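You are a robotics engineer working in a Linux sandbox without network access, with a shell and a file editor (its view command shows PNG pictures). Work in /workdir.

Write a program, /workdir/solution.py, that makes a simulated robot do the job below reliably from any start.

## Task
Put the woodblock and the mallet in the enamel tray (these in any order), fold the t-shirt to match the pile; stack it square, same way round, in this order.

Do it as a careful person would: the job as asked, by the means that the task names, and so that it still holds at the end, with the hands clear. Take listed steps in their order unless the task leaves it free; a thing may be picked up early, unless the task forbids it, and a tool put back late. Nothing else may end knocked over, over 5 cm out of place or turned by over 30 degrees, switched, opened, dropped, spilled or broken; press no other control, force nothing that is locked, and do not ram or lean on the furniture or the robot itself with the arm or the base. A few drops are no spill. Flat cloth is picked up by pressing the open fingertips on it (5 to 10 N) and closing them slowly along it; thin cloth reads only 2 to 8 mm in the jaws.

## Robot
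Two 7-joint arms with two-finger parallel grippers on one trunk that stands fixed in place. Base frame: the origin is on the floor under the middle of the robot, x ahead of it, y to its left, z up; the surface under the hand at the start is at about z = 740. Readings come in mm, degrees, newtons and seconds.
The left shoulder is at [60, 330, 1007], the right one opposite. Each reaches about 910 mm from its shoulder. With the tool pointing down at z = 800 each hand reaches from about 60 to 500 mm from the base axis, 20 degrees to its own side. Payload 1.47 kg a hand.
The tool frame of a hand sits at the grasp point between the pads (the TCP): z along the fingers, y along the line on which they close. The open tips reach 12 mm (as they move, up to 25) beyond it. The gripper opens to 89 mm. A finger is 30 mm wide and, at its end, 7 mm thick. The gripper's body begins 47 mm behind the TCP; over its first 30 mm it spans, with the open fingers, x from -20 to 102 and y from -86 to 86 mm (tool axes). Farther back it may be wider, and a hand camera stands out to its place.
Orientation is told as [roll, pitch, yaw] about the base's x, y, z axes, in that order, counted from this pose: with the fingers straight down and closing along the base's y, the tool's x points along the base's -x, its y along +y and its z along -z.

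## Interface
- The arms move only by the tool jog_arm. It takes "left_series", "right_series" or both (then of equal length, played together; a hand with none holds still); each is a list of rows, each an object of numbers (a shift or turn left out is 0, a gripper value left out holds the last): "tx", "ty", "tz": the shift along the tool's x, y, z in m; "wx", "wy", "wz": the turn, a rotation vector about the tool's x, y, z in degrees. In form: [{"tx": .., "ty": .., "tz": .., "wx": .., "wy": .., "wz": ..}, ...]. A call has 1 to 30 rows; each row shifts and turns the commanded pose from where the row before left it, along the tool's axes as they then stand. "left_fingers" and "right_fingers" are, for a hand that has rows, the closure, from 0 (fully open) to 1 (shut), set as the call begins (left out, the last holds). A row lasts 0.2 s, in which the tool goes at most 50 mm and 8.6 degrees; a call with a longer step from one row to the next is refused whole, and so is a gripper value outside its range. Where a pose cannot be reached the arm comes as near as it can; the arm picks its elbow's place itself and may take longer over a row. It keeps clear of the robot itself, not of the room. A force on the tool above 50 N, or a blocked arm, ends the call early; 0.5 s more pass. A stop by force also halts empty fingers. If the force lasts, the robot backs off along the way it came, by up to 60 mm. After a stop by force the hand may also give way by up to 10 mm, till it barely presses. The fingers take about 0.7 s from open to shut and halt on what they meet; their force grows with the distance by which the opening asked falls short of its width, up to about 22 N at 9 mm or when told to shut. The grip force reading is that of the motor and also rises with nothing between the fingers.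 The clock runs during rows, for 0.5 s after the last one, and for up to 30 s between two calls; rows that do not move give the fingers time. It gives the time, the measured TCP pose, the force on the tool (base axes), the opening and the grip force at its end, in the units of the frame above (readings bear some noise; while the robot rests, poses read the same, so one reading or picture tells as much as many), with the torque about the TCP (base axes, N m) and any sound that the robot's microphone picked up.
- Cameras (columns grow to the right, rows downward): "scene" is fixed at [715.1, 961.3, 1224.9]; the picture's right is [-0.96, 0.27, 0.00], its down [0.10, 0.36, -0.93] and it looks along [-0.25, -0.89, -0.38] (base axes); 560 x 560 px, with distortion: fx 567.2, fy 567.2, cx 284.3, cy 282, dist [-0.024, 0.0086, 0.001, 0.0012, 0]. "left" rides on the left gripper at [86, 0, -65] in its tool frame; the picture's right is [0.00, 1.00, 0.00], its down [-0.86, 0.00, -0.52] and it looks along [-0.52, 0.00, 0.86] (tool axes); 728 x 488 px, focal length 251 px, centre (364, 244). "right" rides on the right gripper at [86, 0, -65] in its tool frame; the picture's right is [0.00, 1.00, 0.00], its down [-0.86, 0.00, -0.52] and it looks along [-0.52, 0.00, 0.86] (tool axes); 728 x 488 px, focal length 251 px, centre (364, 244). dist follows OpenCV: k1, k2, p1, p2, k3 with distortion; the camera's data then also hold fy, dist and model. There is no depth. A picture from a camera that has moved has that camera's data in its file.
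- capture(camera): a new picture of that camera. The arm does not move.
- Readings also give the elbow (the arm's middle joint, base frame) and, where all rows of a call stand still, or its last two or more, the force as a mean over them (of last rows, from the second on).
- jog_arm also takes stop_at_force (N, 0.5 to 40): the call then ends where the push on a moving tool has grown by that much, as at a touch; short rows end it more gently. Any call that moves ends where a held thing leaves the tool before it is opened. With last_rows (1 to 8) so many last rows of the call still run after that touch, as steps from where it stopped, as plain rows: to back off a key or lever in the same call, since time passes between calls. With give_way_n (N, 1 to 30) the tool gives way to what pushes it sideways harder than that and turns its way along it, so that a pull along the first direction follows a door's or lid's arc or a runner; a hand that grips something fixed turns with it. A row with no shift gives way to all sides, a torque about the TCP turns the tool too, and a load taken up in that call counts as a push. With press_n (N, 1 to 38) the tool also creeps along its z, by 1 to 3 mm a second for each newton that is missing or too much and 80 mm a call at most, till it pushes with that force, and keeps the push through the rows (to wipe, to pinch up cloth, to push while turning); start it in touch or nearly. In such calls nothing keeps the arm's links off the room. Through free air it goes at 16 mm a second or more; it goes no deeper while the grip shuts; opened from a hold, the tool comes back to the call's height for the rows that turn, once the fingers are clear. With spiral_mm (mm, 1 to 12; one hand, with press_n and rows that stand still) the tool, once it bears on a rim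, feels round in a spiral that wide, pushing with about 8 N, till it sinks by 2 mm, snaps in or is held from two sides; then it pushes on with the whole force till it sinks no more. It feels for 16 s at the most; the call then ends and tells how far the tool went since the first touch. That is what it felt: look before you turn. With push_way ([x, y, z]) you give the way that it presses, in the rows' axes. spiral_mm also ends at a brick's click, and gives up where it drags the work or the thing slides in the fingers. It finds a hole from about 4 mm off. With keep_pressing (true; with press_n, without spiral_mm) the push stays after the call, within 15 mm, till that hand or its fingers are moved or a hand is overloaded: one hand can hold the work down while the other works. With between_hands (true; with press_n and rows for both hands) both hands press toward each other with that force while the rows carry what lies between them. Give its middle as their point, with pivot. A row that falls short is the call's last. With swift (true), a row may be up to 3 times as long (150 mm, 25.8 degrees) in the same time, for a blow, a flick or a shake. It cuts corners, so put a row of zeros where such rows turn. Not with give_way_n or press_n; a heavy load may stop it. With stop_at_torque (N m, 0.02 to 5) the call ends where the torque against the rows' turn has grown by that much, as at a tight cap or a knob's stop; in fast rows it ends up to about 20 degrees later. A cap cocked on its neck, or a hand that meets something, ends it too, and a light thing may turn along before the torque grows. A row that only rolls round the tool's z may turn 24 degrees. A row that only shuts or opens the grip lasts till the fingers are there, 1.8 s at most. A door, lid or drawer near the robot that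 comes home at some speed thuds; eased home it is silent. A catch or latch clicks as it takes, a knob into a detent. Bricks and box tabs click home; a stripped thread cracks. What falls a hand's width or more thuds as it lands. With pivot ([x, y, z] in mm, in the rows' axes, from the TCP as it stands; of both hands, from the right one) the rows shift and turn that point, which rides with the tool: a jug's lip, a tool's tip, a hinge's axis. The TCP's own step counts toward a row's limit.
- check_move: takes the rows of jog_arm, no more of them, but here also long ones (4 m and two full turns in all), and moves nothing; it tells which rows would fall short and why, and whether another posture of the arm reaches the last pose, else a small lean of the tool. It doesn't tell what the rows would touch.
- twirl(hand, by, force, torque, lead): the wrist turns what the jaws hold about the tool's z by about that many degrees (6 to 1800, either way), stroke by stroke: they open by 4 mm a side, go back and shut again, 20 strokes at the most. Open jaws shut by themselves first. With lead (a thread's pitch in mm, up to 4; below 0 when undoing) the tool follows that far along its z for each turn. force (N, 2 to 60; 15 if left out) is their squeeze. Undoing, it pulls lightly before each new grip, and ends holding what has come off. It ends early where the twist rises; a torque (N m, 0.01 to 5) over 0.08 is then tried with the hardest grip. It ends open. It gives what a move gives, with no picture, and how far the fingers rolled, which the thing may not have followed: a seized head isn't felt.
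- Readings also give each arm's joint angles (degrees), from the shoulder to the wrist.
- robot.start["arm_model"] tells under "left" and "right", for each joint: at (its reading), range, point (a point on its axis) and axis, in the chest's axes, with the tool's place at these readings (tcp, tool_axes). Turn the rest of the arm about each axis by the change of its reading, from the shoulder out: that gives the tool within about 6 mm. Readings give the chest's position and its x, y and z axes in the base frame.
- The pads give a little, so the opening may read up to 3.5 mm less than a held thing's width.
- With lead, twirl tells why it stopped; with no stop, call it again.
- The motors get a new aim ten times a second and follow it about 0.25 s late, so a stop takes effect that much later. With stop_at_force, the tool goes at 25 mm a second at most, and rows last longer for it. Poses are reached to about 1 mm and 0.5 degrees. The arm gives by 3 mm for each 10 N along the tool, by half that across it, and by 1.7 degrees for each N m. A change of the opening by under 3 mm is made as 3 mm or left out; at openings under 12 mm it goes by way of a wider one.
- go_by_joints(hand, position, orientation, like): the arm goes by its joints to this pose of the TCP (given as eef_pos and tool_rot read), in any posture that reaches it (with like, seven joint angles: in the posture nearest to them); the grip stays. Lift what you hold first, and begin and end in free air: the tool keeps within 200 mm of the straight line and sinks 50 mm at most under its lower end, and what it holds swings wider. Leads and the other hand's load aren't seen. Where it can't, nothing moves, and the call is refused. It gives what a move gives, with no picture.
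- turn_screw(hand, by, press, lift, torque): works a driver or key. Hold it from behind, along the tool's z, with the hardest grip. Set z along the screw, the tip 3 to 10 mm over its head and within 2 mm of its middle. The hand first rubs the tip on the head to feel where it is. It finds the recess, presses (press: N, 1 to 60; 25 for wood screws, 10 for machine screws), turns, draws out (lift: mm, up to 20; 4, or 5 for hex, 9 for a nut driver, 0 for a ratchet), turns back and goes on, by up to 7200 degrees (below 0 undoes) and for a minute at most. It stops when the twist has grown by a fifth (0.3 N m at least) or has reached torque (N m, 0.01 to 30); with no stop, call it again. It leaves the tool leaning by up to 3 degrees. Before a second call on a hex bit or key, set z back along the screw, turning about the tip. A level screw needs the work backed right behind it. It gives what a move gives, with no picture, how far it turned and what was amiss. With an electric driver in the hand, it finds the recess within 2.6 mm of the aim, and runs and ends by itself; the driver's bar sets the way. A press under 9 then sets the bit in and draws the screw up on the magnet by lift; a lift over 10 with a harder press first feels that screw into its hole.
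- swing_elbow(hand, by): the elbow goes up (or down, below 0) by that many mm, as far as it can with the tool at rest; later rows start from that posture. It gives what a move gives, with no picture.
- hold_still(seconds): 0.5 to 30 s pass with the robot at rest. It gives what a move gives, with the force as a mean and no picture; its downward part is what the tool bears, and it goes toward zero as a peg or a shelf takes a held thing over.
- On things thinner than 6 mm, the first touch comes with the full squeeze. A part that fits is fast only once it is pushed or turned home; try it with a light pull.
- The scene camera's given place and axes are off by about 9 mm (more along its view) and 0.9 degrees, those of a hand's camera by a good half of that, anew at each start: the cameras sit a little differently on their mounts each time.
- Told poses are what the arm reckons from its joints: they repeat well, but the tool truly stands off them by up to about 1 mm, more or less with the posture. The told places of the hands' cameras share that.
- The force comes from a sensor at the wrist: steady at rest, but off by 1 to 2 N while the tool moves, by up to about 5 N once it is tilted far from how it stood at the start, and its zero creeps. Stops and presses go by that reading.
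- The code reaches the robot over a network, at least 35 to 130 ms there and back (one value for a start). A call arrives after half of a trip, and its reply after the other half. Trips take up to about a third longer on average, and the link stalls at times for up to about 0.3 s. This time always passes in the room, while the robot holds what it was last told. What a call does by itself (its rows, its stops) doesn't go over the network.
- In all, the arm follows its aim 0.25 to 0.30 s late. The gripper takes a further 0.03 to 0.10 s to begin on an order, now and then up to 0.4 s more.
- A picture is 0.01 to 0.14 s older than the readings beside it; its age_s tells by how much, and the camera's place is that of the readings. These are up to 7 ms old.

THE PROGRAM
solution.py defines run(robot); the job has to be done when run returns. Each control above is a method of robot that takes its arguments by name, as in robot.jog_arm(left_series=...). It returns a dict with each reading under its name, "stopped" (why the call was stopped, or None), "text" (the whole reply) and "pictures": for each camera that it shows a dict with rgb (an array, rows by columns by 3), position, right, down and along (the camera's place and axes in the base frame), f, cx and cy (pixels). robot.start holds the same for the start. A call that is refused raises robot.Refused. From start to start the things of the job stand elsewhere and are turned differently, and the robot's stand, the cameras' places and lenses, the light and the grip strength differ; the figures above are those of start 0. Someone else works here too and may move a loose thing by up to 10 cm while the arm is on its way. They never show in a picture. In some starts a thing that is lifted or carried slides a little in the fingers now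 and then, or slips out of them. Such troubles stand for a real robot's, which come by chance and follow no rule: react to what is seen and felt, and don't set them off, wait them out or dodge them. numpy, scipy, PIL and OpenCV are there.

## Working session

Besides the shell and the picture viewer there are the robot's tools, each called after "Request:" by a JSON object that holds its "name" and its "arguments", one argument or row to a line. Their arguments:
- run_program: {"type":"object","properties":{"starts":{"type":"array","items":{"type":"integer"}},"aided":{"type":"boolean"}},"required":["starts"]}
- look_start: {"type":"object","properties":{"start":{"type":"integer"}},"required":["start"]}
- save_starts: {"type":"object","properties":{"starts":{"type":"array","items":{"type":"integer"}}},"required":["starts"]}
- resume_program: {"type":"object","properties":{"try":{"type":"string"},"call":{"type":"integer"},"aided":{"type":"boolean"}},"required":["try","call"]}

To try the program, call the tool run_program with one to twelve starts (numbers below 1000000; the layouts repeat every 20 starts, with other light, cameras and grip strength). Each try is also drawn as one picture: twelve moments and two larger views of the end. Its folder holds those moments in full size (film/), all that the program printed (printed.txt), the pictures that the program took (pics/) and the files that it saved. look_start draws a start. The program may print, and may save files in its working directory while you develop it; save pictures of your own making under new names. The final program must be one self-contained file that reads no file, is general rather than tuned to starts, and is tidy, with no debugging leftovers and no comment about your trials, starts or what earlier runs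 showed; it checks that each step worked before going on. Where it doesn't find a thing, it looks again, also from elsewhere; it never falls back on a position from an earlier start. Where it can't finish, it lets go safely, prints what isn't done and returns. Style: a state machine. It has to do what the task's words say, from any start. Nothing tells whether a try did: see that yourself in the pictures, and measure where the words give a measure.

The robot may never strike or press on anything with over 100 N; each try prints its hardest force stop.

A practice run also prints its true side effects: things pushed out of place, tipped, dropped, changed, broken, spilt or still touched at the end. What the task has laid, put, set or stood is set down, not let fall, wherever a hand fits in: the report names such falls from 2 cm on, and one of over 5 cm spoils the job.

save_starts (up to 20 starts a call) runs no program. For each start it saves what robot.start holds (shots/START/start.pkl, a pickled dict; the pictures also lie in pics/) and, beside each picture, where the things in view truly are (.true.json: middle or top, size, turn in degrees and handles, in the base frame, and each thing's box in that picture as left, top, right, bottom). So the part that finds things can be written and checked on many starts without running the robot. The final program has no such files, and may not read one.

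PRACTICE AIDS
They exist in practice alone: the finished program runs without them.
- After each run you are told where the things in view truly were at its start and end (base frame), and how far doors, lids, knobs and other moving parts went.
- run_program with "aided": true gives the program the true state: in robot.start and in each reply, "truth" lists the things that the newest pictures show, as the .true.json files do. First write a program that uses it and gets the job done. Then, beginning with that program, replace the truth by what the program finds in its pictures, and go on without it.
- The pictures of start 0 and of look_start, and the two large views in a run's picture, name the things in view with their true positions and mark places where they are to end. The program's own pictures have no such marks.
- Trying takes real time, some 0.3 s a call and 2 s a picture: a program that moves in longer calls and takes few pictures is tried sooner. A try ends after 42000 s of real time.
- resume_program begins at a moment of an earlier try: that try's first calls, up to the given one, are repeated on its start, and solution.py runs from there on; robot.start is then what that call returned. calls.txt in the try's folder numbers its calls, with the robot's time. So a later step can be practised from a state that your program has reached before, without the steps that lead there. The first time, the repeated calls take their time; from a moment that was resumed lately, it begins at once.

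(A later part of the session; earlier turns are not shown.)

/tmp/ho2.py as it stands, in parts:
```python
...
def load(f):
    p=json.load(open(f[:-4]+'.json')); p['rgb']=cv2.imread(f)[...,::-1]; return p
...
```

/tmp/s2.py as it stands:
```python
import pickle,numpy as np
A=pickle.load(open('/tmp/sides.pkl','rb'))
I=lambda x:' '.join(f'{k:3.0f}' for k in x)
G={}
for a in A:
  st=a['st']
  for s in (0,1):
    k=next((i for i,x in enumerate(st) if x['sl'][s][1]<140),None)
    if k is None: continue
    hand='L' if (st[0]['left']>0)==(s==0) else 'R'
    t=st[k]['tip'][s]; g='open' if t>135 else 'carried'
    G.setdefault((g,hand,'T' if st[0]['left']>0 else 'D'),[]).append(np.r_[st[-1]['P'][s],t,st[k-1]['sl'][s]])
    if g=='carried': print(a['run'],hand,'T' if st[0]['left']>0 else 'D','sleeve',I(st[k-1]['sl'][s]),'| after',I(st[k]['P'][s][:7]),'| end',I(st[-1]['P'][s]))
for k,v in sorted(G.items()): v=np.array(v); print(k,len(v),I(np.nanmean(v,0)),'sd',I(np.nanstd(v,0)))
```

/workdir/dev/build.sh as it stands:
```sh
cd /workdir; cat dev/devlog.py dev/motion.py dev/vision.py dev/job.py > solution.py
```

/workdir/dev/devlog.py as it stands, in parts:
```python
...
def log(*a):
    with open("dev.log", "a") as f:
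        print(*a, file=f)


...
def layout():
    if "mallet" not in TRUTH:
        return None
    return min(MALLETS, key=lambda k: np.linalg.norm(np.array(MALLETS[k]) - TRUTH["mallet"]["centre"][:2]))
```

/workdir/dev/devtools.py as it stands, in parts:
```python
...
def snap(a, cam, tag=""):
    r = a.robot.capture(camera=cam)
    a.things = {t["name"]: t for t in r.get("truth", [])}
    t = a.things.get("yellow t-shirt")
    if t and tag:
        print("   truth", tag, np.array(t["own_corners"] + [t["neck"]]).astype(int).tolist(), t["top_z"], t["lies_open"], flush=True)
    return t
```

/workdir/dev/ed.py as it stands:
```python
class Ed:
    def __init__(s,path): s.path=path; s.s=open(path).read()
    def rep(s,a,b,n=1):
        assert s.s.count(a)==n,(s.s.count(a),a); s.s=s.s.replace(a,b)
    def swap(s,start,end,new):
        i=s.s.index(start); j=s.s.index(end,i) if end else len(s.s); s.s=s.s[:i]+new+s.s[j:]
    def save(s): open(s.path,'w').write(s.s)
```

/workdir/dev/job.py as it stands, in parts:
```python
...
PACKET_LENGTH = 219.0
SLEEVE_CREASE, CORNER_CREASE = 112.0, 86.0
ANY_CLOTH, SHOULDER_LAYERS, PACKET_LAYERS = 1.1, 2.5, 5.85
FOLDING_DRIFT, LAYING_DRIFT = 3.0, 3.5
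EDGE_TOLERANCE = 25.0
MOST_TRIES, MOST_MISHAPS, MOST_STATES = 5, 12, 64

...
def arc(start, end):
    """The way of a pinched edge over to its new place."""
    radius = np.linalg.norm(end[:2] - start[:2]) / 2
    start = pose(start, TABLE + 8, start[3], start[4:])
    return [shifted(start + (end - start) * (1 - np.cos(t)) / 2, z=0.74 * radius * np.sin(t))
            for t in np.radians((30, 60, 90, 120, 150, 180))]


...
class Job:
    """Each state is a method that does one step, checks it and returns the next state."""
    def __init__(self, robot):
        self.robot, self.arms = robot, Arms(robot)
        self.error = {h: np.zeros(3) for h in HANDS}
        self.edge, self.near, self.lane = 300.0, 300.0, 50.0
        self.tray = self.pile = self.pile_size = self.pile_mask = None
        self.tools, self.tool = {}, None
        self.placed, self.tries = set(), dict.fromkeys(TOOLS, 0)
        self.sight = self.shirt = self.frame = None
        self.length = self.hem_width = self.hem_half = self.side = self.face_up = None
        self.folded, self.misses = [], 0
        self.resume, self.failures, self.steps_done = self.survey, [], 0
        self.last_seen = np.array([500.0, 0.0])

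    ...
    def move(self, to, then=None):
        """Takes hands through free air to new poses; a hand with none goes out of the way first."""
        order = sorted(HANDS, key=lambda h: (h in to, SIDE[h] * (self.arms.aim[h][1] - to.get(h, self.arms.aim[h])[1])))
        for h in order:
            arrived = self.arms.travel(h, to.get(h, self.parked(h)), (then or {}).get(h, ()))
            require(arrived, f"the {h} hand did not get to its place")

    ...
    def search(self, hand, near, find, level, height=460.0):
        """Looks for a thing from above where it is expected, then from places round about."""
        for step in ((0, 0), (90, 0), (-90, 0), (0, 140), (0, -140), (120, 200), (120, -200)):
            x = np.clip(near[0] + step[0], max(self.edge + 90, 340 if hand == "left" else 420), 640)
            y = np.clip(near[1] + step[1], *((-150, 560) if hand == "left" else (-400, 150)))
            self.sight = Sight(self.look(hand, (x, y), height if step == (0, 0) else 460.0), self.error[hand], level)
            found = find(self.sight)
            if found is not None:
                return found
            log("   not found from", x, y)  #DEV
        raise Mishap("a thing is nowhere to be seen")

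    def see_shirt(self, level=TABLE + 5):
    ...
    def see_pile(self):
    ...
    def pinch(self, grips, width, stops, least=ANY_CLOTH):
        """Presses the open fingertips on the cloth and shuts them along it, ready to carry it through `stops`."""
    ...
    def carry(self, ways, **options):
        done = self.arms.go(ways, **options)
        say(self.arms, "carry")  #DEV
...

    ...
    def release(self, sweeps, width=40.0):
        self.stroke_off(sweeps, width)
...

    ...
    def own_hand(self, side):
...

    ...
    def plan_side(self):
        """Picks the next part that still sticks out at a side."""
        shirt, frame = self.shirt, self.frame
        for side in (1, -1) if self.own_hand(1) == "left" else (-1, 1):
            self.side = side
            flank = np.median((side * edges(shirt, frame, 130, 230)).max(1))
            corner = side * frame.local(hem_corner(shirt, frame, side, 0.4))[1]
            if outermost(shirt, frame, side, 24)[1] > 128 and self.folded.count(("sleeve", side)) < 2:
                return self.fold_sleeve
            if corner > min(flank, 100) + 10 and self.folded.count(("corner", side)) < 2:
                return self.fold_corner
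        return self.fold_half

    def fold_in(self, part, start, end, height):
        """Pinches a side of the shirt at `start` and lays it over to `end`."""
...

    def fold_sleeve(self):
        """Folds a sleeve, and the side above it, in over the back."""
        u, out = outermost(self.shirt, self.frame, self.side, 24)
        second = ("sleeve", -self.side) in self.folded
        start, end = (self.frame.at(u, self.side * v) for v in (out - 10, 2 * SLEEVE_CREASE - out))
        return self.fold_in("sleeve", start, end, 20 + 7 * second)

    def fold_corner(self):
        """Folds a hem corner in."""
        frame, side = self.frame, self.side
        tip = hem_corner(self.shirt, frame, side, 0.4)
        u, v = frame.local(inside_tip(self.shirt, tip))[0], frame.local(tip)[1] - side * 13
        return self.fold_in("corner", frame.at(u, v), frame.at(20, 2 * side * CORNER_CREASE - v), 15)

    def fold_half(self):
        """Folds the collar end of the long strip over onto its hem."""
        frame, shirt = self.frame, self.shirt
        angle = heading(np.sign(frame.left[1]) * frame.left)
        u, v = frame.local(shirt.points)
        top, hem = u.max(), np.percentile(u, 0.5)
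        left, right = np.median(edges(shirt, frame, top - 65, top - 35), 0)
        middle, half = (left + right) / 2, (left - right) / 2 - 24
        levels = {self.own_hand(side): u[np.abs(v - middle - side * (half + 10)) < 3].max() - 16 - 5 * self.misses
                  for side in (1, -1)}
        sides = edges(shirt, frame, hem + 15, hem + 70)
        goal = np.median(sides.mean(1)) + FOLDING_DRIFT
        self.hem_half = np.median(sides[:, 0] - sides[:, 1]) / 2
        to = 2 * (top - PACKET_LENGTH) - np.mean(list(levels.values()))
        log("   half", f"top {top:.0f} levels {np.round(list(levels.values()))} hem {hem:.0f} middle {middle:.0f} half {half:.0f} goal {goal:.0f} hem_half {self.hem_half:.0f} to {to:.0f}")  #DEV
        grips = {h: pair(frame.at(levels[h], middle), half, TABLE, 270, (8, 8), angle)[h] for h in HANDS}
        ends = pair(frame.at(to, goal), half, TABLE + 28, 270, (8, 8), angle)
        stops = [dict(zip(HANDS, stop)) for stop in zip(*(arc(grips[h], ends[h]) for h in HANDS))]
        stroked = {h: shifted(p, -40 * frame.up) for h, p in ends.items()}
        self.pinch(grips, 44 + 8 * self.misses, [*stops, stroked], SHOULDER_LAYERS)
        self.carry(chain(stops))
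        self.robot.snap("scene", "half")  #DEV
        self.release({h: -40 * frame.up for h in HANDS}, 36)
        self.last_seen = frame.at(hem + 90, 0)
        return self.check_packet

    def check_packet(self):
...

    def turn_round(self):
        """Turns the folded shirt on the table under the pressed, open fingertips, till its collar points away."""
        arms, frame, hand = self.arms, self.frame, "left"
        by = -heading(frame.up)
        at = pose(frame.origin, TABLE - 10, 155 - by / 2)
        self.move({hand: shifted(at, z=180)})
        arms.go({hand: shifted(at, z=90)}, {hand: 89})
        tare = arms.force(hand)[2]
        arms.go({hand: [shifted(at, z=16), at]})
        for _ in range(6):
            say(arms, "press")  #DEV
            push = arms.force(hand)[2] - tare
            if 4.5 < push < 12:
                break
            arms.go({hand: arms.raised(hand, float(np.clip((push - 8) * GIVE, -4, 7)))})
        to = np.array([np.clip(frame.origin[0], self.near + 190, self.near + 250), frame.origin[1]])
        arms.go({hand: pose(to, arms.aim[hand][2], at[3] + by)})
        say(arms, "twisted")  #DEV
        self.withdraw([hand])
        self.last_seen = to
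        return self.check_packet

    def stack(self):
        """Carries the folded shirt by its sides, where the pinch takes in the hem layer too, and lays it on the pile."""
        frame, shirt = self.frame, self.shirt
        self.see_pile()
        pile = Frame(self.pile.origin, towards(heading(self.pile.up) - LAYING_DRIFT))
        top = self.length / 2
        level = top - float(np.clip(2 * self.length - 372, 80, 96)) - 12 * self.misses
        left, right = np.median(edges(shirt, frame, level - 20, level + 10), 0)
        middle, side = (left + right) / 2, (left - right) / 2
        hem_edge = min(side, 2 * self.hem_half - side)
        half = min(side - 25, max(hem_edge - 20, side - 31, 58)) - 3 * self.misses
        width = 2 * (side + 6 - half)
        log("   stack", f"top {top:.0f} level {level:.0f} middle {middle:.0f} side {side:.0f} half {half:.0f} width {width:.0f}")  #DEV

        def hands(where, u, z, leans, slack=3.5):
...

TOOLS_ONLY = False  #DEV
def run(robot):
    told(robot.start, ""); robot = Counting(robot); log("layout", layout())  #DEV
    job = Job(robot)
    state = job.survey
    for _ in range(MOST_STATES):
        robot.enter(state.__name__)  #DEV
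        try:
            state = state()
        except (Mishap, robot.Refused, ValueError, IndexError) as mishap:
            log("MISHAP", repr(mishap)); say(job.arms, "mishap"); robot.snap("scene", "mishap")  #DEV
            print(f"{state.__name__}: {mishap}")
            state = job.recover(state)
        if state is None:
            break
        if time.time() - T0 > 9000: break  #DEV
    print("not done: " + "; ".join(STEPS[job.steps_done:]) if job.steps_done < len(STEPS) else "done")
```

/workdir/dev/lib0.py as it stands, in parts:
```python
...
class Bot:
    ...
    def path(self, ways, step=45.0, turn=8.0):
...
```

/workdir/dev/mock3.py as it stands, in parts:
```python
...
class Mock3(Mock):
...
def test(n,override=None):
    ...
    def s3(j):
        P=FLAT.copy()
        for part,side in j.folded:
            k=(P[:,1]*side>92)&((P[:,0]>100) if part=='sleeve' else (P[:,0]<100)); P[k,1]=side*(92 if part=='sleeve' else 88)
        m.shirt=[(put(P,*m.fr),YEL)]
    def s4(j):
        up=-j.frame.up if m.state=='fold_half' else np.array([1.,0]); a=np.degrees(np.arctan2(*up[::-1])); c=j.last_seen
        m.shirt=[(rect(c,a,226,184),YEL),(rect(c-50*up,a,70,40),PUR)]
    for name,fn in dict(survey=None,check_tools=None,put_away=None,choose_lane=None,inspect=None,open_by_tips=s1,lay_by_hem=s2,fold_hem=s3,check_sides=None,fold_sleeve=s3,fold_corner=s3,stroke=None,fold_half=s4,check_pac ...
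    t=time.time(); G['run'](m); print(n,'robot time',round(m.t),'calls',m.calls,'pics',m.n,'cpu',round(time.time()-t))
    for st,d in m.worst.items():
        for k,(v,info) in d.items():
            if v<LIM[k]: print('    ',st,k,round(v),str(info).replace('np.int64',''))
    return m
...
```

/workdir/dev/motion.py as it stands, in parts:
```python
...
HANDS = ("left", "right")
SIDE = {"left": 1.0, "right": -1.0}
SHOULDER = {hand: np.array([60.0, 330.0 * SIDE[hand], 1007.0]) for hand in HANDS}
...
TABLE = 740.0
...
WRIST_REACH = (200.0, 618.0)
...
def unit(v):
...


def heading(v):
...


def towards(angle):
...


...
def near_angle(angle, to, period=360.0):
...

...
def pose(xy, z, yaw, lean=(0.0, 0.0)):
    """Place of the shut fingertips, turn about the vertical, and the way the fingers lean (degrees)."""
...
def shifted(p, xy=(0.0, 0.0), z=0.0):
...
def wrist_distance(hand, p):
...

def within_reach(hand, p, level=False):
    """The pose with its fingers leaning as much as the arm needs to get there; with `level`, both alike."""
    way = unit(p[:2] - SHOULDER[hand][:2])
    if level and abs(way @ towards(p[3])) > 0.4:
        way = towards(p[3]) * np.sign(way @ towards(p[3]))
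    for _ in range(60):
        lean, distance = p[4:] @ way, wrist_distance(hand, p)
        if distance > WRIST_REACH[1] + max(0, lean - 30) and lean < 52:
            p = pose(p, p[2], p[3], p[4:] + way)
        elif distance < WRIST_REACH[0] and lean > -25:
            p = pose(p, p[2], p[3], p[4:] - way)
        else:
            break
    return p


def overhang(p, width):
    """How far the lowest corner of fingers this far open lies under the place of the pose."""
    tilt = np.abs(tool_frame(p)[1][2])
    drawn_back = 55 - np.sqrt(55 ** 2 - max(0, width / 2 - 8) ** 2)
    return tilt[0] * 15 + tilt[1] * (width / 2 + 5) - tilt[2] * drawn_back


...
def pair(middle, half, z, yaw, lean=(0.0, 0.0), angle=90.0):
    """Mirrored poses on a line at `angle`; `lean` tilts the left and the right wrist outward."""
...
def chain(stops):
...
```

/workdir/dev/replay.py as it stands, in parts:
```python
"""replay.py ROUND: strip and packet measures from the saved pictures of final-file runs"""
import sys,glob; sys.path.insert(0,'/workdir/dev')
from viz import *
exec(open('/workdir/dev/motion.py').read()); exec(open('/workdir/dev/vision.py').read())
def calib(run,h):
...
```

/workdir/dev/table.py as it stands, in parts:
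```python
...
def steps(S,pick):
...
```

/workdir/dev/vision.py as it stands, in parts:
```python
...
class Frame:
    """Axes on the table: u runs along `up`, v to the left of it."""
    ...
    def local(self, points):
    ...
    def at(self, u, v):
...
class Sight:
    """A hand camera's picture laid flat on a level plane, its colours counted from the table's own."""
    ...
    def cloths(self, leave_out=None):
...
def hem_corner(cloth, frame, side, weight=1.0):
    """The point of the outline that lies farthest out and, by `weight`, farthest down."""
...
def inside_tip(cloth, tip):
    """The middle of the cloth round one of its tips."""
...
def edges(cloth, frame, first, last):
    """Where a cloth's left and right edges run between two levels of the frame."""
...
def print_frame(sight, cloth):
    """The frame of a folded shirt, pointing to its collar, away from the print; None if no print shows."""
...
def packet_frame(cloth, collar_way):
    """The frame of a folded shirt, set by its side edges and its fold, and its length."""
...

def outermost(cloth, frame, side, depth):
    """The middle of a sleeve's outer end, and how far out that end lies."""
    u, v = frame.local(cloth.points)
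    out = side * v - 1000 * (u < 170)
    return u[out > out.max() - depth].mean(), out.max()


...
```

```bash
cd /workdir; cp dev/job.py old/job_021.py; cp dev/vision.py old/vision_021.py; cat > /tmp/e.py <<'E'
import sys; sys.path.insert(0,'/workdir/dev')
from ed import Ed
v=Ed('/workdir/dev/vision.py')
v.rep('''def outermost(cloth''','''def shoulder_edges(cloth, frame):
    """Where the sides of a folded shirt run just under its shoulders, short of the hem layer."""
    top = frame.local(cloth.rim)[0].max()
    sides = edges(cloth, frame, top - 40, top - 27)
    return sides[:, 0].max(), sides[:, 1].min()


def sticking_out(cloth, frame):
    """How far anything shows beside the top layer of a folded shirt."""
    v = frame.local(cloth.rim)[1]
    left, right = shoulder_edges(cloth, frame)
    return max(v.max() - left, right - v.min())


def outermost(cloth''')
v.save()
j=Ed('/workdir/dev/job.py')
j.rep('SLEEVE_CREASE, CORNER_CREASE = 112.0, 86.0\n','SLEEVE_CREASE, CORNER_CREASE = {"left": 110.0, "right": 115.0}, 86.0\nSLEEVE_SLANT, LEAST_FOLD = 0.08, 40.0\n')
j.rep('FOLDING_DRIFT, LAYING_DRIFT = 3.0, 3.5','FOLDING_DRIFT, LAYING_DRIFT = 5.0, 3.5')
j.rep('MOST_TRIES, MOST_MISHAPS, MOST_STATES = 5, 12, 64','MOST_TRIES, MOST_REFOLDS, MOST_MISHAPS, MOST_STATES = 5, 2, 12, 80')
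j.rep('''        self.folded, self.misses = [], 0
''','''        self.packet = self.packet_length = None
        self.folded, self.misses, self.refolds = [], 0, 0
''')
j.rep('for step in ((0, 0), (90, 0), (-90, 0), (0, 140), (0, -140), (120, 200), (120, -200)):','for step in ((0, 0), (-35, 0), (35, 0), (90, 0), (-90, 0), (0, 140), (0, -140), (120, 200), (120, -200)):')
j.rep('[1] > 128 and self.folded','[1] > 116 and self.folded')
j.rep('if corner > min(flank, 100) + 10 and','if corner > min(flank, 94) + 7 and')
j.swap('    def fold_sleeve(self):','    def turn_round(self):','''    def fold_sleeve(self):
        """Folds a sleeve, and the side above it, in over the back; the pull slants a little toward the collar."""
        frame, side = self.frame, self.side
        u, out = outermost(self.shirt, frame, side, 24)
        way = max(2 * (out - SLEEVE_CREASE[self.own_hand(side)]) - 10, LEAST_FOLD)
        start, end = frame.at(u, side * (out - 10)), frame.at(u + SLEEVE_SLANT * way, side * (out - 10 - way))
        return self.fold_in("sleeve", start, end, 27 if ("sleeve", -side) in self.folded else 20)

    def fold_corner(self):
        """Folds a hem corner in; one that has come part way with the sleeve is taken higher up."""
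        frame, side = self.frame, self.side
        tip = hem_corner(self.shirt, frame, side, 0.4)
        u, out = frame.local(inside_tip(self.shirt, tip))[0], side * frame.local(tip)[1] - 13
        rise = 15 if out < 120 else 0
        way = max(2 * (out - CORNER_CREASE), LEAST_FOLD)
        log("   corner", f"u {u:.0f} out {out:.0f} way {way:.0f}")  #DEV
        return self.fold_in("corner", frame.at(u + rise, side * out), frame.at(20 + rise, side * (out - way)), 15)

    def lay_over(self, frame, sides, inset, width, end, height):
        """Pinches both shoulders, which point up `frame`, and lays them over; `end` tells where, from their level."""
        angle = heading(np.sign(frame.left[1]) * frame.left)
        u, v = frame.local(self.shirt.points)
        middle, half = np.mean(sides), (sides[0] - sides[1]) / 2 - 24
        levels = {hand: u[np.abs(v - middle - SIDE[hand] * np.sign(frame.left[1]) * (half + 10)) < 3].max() - inset
                  for hand in HANDS}
        log("   over", f"top {u.max():.0f} levels {np.round(list(levels.values()))} middle {middle:.0f} half {half:.0f}")  #DEV
        grips = {h: pair(frame.at(levels[h], middle), half, TABLE, 270, (8, 8), angle)[h] for h in HANDS}
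        ends = pair(end(np.mean(list(levels.values()))), half, TABLE + height, 270, (8, 8), angle)
        stops = [dict(zip(HANDS, stop)) for stop in zip(*(arc(grips[h], ends[h]) for h in HANDS))]
        stroked = {h: shifted(p, -40 * frame.up) for h, p in ends.items()}
        self.pinch(grips, width, [*stops, stroked], SHOULDER_LAYERS)
        self.carry(chain(stops))
        self.robot.snap("scene", "half")  #DEV
        self.release({h: -40 * frame.up for h in HANDS}, 36)

    def fold_half(self):
        """Folds the collar end of the long strip over onto its hem."""
        frame, shirt = self.frame, self.shirt
        u = frame.local(shirt.points)[0]
        top, hem = u.max(), np.percentile(u, 0.5)
        sides = edges(shirt, frame, hem + 15, hem + 70)
        goal = np.median(sides.mean(1)) + FOLDING_DRIFT + 2 * frame.left[1]
        self.hem_half = np.median(sides[:, 0] - sides[:, 1]) / 2
        log("   half", f"top {top:.0f} hem {hem:.0f} goal {goal:.0f} hem_half {self.hem_half:.0f}")  #DEV
        self.lay_over(frame, np.median(edges(shirt, frame, top - 65, top - 35), 0), 16 + 5 * self.misses,
                      44 + 8 * self.misses, lambda level: frame.at(2 * (top - PACKET_LENGTH) - level, goal), 28)
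        self.last_seen = frame.at(hem + 90, 0)
        return self.check_packet

    def unfold(self):
        """Lays the collar end back, to put the sides right and fold anew."""
        self.refolds += 1
        self.lay_over(self.packet, shoulder_edges(self.shirt, self.packet), 13 + 3 * self.misses, 38,
                      lambda level: self.frame.at(self.length - 27, 0), 16)
        self.folded = [("sleeve", 1), ("sleeve", -1)]
        self.last_seen = self.frame.at(self.length / 2, 0)
        return self.check_sides

    def check_packet(self):
        """Measures the folded shirt and sees whether it is neat and lies ready to be lifted."""
        self.resume, self.steps_done = self.check_packet, 1
        shirt = self.see_shirt(TABLE + 16)
        front = print_frame(self.sight, shirt)
        if front is None or not 195 < shirt.length < 275:
            return self.inspect
        self.packet, self.packet_length = packet_frame(shirt, front.up)
        log("   packet", np.round(self.packet.origin), round(heading(self.packet.up)), f"L {self.packet_length:.0f} W {shirt.width:.0f} out {sticking_out(shirt, self.packet):.0f} fill {shirt.fill:.2f}", str(np.round(edges(shirt, self.packet, -100, 100)[::5]).astype(int).T.tolist()).replace(" ", ""))  #DEV
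        ragged = shirt.width > 209 or sticking_out(shirt, self.packet) > 21
        ragged = ragged or self.refolds == 0 and layout() in FORCED  #DEV
        if ragged and self.refolds < MOST_REFOLDS and self.packet.up @ self.frame.up < -0.9:
            return self.unfold
        if shirt.fill < 0.75 or shirt.width > 235:
            return self.inspect
        self.steps_done = 2
        return self.turn_round if abs(heading(self.packet.up)) > 30 else self.stack

''')
j.rep('arms, frame, hand = self.arms, self.frame, "left"','arms, frame, hand = self.arms, self.packet, "left"')
j.rep('''        frame, shirt = self.frame, self.shirt
        self.see_pile()''','''        frame, shirt = self.packet, self.shirt
        self.see_pile()''')
j.rep('top = self.length / 2\n','top = self.packet_length / 2\n')
j.rep('np.clip(2 * self.length - 372','np.clip(2 * self.packet_length - 372')
j.rep('TOOLS_ONLY = False  #DEV\n','TOOLS_ONLY = False  #DEV\nFORCED = (0, 1, 4, 10, 7)  #DEV\n')
j.rep('''    job = Job(robot)
''','''    global SLEEVE_SLANT; SLEEVE_SLANT = 0.16 if layout() in (1, 3, 7, 11, 5, 10) else 0.08  #DEV
    job = Job(robot)
''')
j.save()
E
python3 /tmp/e.py; sh dev/build.sh; cat > /tmp/r.py <<'E'
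import sys,glob; sys.path.insert(0,'/workdir/dev')
from replay import *
for R in ('014','017','020','021'):
  o=[]
  for run in sorted(glob.glob(f'/workdir/runs/{R}_start*')):
    e=calib(run,'left'); pk=[]
    if e is None or run.endswith('154'): continue
    for f in [f for f in sorted(glob.glob(run+'/pics/*_left.png')) if '/000_' not in f][::-1][:8]:
        d=load(f)
        if d['position'][2]<1120: continue
        S=Sight(d,e,TABLE+16); c=max([c for c in S.cloths() if c.frame.origin[1]>-170],key=lambda c:c.area)
        if c.length>330: break
        pk.insert(0,(S,c))
    S,c=pk[0]; G,L=packet_frame(c,print_frame(S,c).up)
    o.append(f'{run[-3:]}:{c.width:.0f}/{sticking_out(c,G):.0f}/{c.fill:.2f}')
  print(*o)
E
python3 /tmp/r.py; for n in 0 4 14; do python3 dev/mock3.py $n 2>&1 | grep -v "has slid" | tail -8; done
```

```text
132:194/7/0.91 133:196/14/0.89 134:195/11/0.90 135:204/13/0.88 136:198/16/0.89 137:206/19/0.86 138:192/11/0.88 139:196/19/0.89 140:200/17/0.88 141:199/12/0.89 143:196/14/0.89 146:207/16/0.87
150:200/16/0.87 151:202/20/0.85 152:194/10/0.88 153:198/19/0.86 155:193/8/0.90 156:202/13/0.90 157:188/17/0.88 158:193/4/0.90 159:194/10/0.89 160:194/17/0.86 164:200/10/0.86
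161:196/8/0.89 162:191/9/0.87 163:208/12/0.90 165:210/16/0.90 166:200/13/0.89 167:195/8/0.90 168:189/9/0.90 169:199/16/0.87 170:190/9/0.90 172:195/13/0.89 174:193/13/0.89 180:195/11/0.85
181:193/16/0.88 182:206/12/0.81 183:192/6/0.90 184:202/10/0.89 185:191/16/0.87 186:193/13/0.90 187:207/20/0.87 188:200/16/0.88 189:191/24/0.87 190:210/28/0.88 191:198/18/0.89 192:199/16/0.89
done
0 robot time 473 calls 233 pics 60 cpu 12
done
4 robot time 457 calls 225 pics 58 cpu 12
     check_packet table -2 ('left', [750, 55, 767])
done
14 robot time 291 calls 140 pics 39 cpu 10
```

```bash
cd /workdir; cat > /tmp/r.py <<'E'
import sys,glob; sys.path.insert(0,'/workdir/dev')
from replay import *
for R in ('017','020','021'):
  for run in sorted(glob.glob(f'/workdir/runs/{R}_start*')):
    e=calib(run,'left'); pk=[]
    if e is None or run.endswith('154'): continue
    for f in [f for f in sorted(glob.glob(run+'/pics/*_left.png')) if '/000_' not in f][::-1][:8]:
        d=load(f)
        if d['position'][2]<1120: continue
        S=Sight(d,e,TABLE+16); c=max([c for c in S.cloths() if c.frame.origin[1]>-170],key=lambda c:c.area)
        if c.length>330: break
        pk.insert(0,(S,c))
    S,c=pk[0]; G,L=packet_frame(c,print_frame(S,c).up)
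    if G.up[0]<0 and R!='021': continue
    sides=shoulder_edges(c,G); u,v=G.local(c.points); mid=np.mean(sides); half=(sides[0]-sides[1])/2-24
    angle=heading(np.sign(G.left[1])*G.left); o=[]
    for h in HANDS:
        lv=u[np.abs(v-mid-SIDE[h]*np.sign(G.left[1])*(half+10))<3].max()-13
        p=within_reach(h,pair(G.at(lv,mid),half,TABLE,270,(8,8),angle)[h],True); o.append((h[0],round(u.max()-lv),np.round(p[[0,1,4,5]]).astype(int).tolist()))
    print(run[-3:],*o)
E
python3 /tmp/r.py
```

```text
150 ('l', 37, [749, 153, 2, -8]) ('r', 26, [765, 31, -2, 52])
155 ('l', 29, [743, 161, 1, -8]) ('r', 28, [749, 31, -2, 52])
158 ('l', 30, [735, 197, 0, -8]) ('r', 26, [743, 61, -1, 52])
164 ('l', 41, [781, 31, 2, -52]) ('r', 28, [799, -99, 16, 13])
165 ('l', 32, [727, 153, 0, -8]) ('r', 23, [735, 19, 0, 41])
168 ('l', 34, [734, 49, 5, -10]) ('r', 23, [736, -80, 1, 17])
170 ('l', 31, [735, 163, 0, -8]) ('r', 21, [745, 37, 0, 53])
181 ('l', 30, [275, 143, 0, -2]) ('r', 31, [283, 18, 0, 8])
182 ('l', 36, [296, 122, -1, -8]) ('r', 13, [262, -20, 1, 8])
183 ('l', 22, [298, 184, 0, -1]) ('r', 28, [297, 51, 0, 8])
184 ('l', 28, [773, 25, 14, -14]) ('r', 22, [773, -109, 10, 11])
185 ('l', 35, [743, 141, 2, -9]) ('r', 19, [761, 17, -1, 52])
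186 ('l', 30, [291, 145, 0, -6]) ('r', 32, [299, 25, 0, 8])
187 ('l', 28, [281, 163, 0, 0]) ('r', 33, [291, 29, 0, 8])
188 ('l', 25, [747, 35, 8, -12]) ('r', 29, [741, -93, 4, 9])
189 ('l', 26, [313, 139, 0, -8]) ('r', 27, [313, 19, 0, 8])
190 ('l', 29, [745, 141, 2, -9]) ('r', 28, [747, 13, 0, 52])
191 ('l', 23, [285, 183, 0, 3]) ('r', 26, [289, 59, 0, 8])
192 ('l', 23, [270, 172, 0, 5]) ('r', 29, [286, 46, -1, 8])
```

```bash
cd /workdir; python3 - <<'E'
import glob,re,collections
import numpy as np
D=collections.defaultdict(list)
for f in glob.glob('/workdir/runs/0[12][0-9]_start*/dev.log'):
    if not any(k in f for k in ('010_','011_','013_','020_')): continue
    st=None
    for l in open(f):
        if l.startswith('=='): st=l.split()[1]
        if '] pinch' in l:
            for h,p in re.findall(r'([lr]):\[([^\]]*)\]',l):
                p=np.array(eval(p))
                if p[2]<790: D[st].append((round(np.hypot(*p[4:])),h,p[:2].tolist()))
for k,v in D.items(): print(k,len(v),sorted(v)[-6:])
E
```

```text
open_by_tips 94 [(9, 'r', [545, -66]), (9, 'r', [545, -14]), (9, 'r', [546, -116]), (9, 'r', [546, -15]), (9, 'r', [547, -16]), (9, 'r', [596, -168])]
lay_by_hem 94 [(1, 'r', [502, -159]), (1, 'r', [502, -110]), (1, 'r', [503, -143]), (1, 'r', [505, -159]), (1, 'r', [507, -123]), (1, 'r', [625, -20])]
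fold_sleeve 94 [(1, 'r', [589, -160]), (1, 'r', [589, -65]), (1, 'r', [591, -100]), (1, 'r', [592, -94]), (1, 'r', [608, -174]), (1, 'r', [613, -136])]
fold_corner 94 [(1, 'r', [735, -145]), (3, 'r', [688, -9]), (5, 'r', [702, -11]), (6, 'r', [701, -10]), (7, 'l', [735, 69]), (8, 'r', [702, 9])]
fold_half 100 [(27, 'r', [691, 68]), (27, 'r', [699, 43]), (28, 'r', [721, -1]), (28, 'r', [722, -8]), (31, 'r', [692, 73]), (32, 'r', [727, -12])]
stack 96 [(21, 'r', [728, -104]), (21, 'r', [736, -95]), (22, 'r', [713, 64]), (22, 'r', [719, 32]), (22, 'r', [722, 42]), (22, 'r', [724, 43])]
```

```bash
cd /workdir; cat > /tmp/e.py <<'E'
import sys; sys.path.insert(0,'/workdir/dev')
from ed import Ed
m=Ed('/workdir/dev/motion.py')
m.swap('def within_reach(','def overhang(','''def within_reach(hand, p, level=False):
    """The pose with its fingers leaning as much as the arm needs to get there; with `level`, both alike if it can."""
    given, way = p, unit(p[:2] - SHOULDER[hand][:2])
    if level and abs(way @ towards(p[3])) > 0.4:
        way = towards(p[3]) * np.sign(way @ towards(p[3]))
    for _ in range(60):
        lean, distance = p[4:] @ way, wrist_distance(hand, p)
        if distance > WRIST_REACH[1] + max(0, lean - 30) and lean < 52:
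            p = pose(p, p[2], p[3], p[4:] + way)
        elif distance < WRIST_REACH[0] and lean > -25:
            p = pose(p, p[2], p[3], p[4:] - way)
        else:
            break
    return within_reach(hand, given) if level and lean > 40 else p


''')
m.save()
j=Ed('/workdir/dev/job.py')
j.rep('self.packet = self.packet_length = None','self.packet = self.packet_length = self.ragged = None')
j.swap('''        self.last_seen = frame.at(hem + 90, 0)''','''        self.move({hand: shifted(at, z=180)})''','''        self.last_seen, self.ragged = frame.at(hem + 90, 0), None
        return self.check_packet

    def unfold(self):
        """Lays the collar end back, to put the sides right and fold anew."""
        packet = self.packet
        sides = shoulder_edges(self.shirt, packet)
        self.frame = Frame(packet.at(self.packet_length / 2 - 38, np.mean(sides)), -packet.up)
        self.lay_over(packet, sides, 13 + 3 * self.misses, 38, lambda level: self.frame.at(self.length - 35, 0), 16)
        self.folded, self.refolds = [("sleeve", 1), ("sleeve", -1)], self.refolds + 1
        self.last_seen = self.frame.at(self.length / 2, 0)
        return self.check_sides

    def turn_due(self):
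        """How far the folded shirt has to turn: its collar away to be stacked, toward the robot to be unfolded."""
        return near_angle(180 * self.ragged - heading(self.packet.up), 0)

    def check_packet(self):
        """Measures the folded shirt, and sees whether it is neat and which way round it lies."""
        self.resume, self.steps_done = self.check_packet, 1
        shirt = self.see_shirt(TABLE + 16)
        front = print_frame(self.sight, shirt)
        if front is None or shirt.fill < 0.7 or not 195 < shirt.length < 275:
            return self.inspect
        self.packet, self.packet_length = packet_frame(shirt, front.up)
        log("   packet", np.round(self.packet.origin), round(heading(self.packet.up)), f"L {self.packet_length:.0f} W {shirt.width:.0f} out {sticking_out(shirt, self.packet):.0f} fill {shirt.fill:.2f}", str(np.round(edges(shirt, self.packet, -100, 100)[::5]).astype(int).T.tolist()).replace(" ", ""))  #DEV
        if self.ragged is None:
            self.ragged = self.refolds < MOST_REFOLDS and (shirt.width > 205 or sticking_out(shirt, self.packet) > 21)
            self.ragged = self.ragged or self.refolds == 0 and layout() in FORCED  #DEV
        self.steps_done = 1 if self.ragged else 2
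        if abs(self.turn_due()) > (12 if self.ragged else 30):
            return self.turn_round
        return self.unfold if self.ragged else self.stack

    def turn_round(self):
        """Turns the folded shirt on the table under the pressed, open fingertips."""
        arms, frame, hand, by = self.arms, self.packet, "left", self.turn_due()
        at = pose(frame.origin, TABLE - 10, 155 - by / 2)
''')
j.rep('''        to = np.array([np.clip(frame.origin[0], self.near + 190, self.near + 250), frame.origin[1]])
''','''        to = np.array([self.near + (112 if self.ragged else 190), frame.origin[1]])
''')
j.save()
k=Ed('/workdir/dev/mock3.py')
k.rep("""up=-j.frame.up if m.state=='fold_half' else np.array([1.,0]);""","""up=-j.frame.up if m.state=='fold_half' else np.array([-1. if j.ragged else 1.,0]);""")
k.rep("""    def s4(j):""","""    def s5(j): m.fr=(tuple(j.frame.origin),np.degrees(np.arctan2(*j.frame.up[::-1]))); s3(j)
    def s4(j):""")
k.rep("fold_half=s4,","fold_half=s4,unfold=s5,")
k.save()
E
python3 /tmp/e.py; sh dev/build.sh; grep -n "last_seen = to" -B22 dev/job.py | head -40; for n in 0 4 10 7; do python3 dev/mock3.py $n -v 2>&1 | grep -E "^==|robot time|MISHAP|^     [a-z_]+(/J)? (gap|wall|table|joint|short|j4)" | tr '\n' ' ' | sed 's/== //g'; echo; done
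```

```text
514-        if abs(self.turn_due()) > (12 if self.ragged else 30):
515-            return self.turn_round
516-        return self.unfold if self.ragged else self.stack
517-
518-    def turn_round(self):
519-        """Turns the folded shirt on the table under the pressed, open fingertips."""
520-        arms, frame, hand, by = self.arms, self.packet, "left", self.turn_due()
521-        at = pose(frame.origin, TABLE - 10, 155 - by / 2)
522-        self.move({hand: shifted(at, z=180)})
523-        arms.go({hand: shifted(at, z=90)}, {hand: 89})
524-        tare = arms.force(hand)[2]
525-        arms.go({hand: [shifted(at, z=16), at]})
526-        for _ in range(6):
527-            say(arms, "press")  #DEV
528-            push = arms.force(hand)[2] - tare
529-            if 4.5 < push < 12:
530-                break
531-            arms.go({hand: arms.raised(hand, float(np.clip((push - 8) * GIVE, -4, 7)))})
532-        to = np.array([self.near + (112 if self.ragged else 190), frame.origin[1]])
533-        arms.go({hand: pose(to, arms.aim[hand][2], at[3] + by)})
534-        say(arms, "twisted")  #DEV
535-        self.withdraw([hand])
536:        self.last_seen = to
survey check_tools put_away check_tools put_away check_tools choose_lane inspect open_by_tips inspect lay_by_hem inspect fold_sleeve check_sides fold_corner check_sides fold_sleeve check_sides fold_corner check_sides fold_half check_packet unfold check_sides fold_corner check_sides fold_corner check_sides fold_half check_packet turn_round check_packet stack check_stack 0 robot time 374 calls 181 pics 49 cpu 11 
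survey check_tools put_away check_tools put_away check_tools choose_lane inspect open_by_tips inspect lay_by_hem inspect fold_sleeve check_sides fold_corner check_sides fold_sleeve check_sides fold_corner check_sides fold_half check_packet turn_round check_packet unfold check_sides fold_corner check_sides fold_corner check_sides fold_half check_packet turn_round check_packet stack check_stack 4 robot time 389 calls 188 pics 51 cpu 11 
survey check_tools put_away check_tools put_away check_tools choose_lane inspect open_by_tips inspect lay_by_hem inspect fold_sleeve check_sides fold_corner check_sides fold_sleeve check_sides fold_corner check_sides fold_half check_packet turn_round check_packet unfold check_sides fold_corner check_sides fold_corner check_sides fold_half check_packet turn_round check_packet stack check_stack 10 robot time 389 calls 189 pics 51 cpu 11 
survey check_tools put_away check_tools put_away check_tools choose_lane inspect open_by_tips inspect lay_by_hem inspect fold_sleeve check_sides fold_corner check_sides fold_sleeve check_sides fold_corner check_sides fold_half check_packet unfold check_sides fold_corner check_sides fold_corner check_sides fold_half check_packet turn_round check_packet stack check_stack 7 robot time 371 calls 181 pics 49 cpu 12 
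```

```bash
cd /workdir
cp /tmp/s2.py dev/sides2.py
```

```text
(no output)
```

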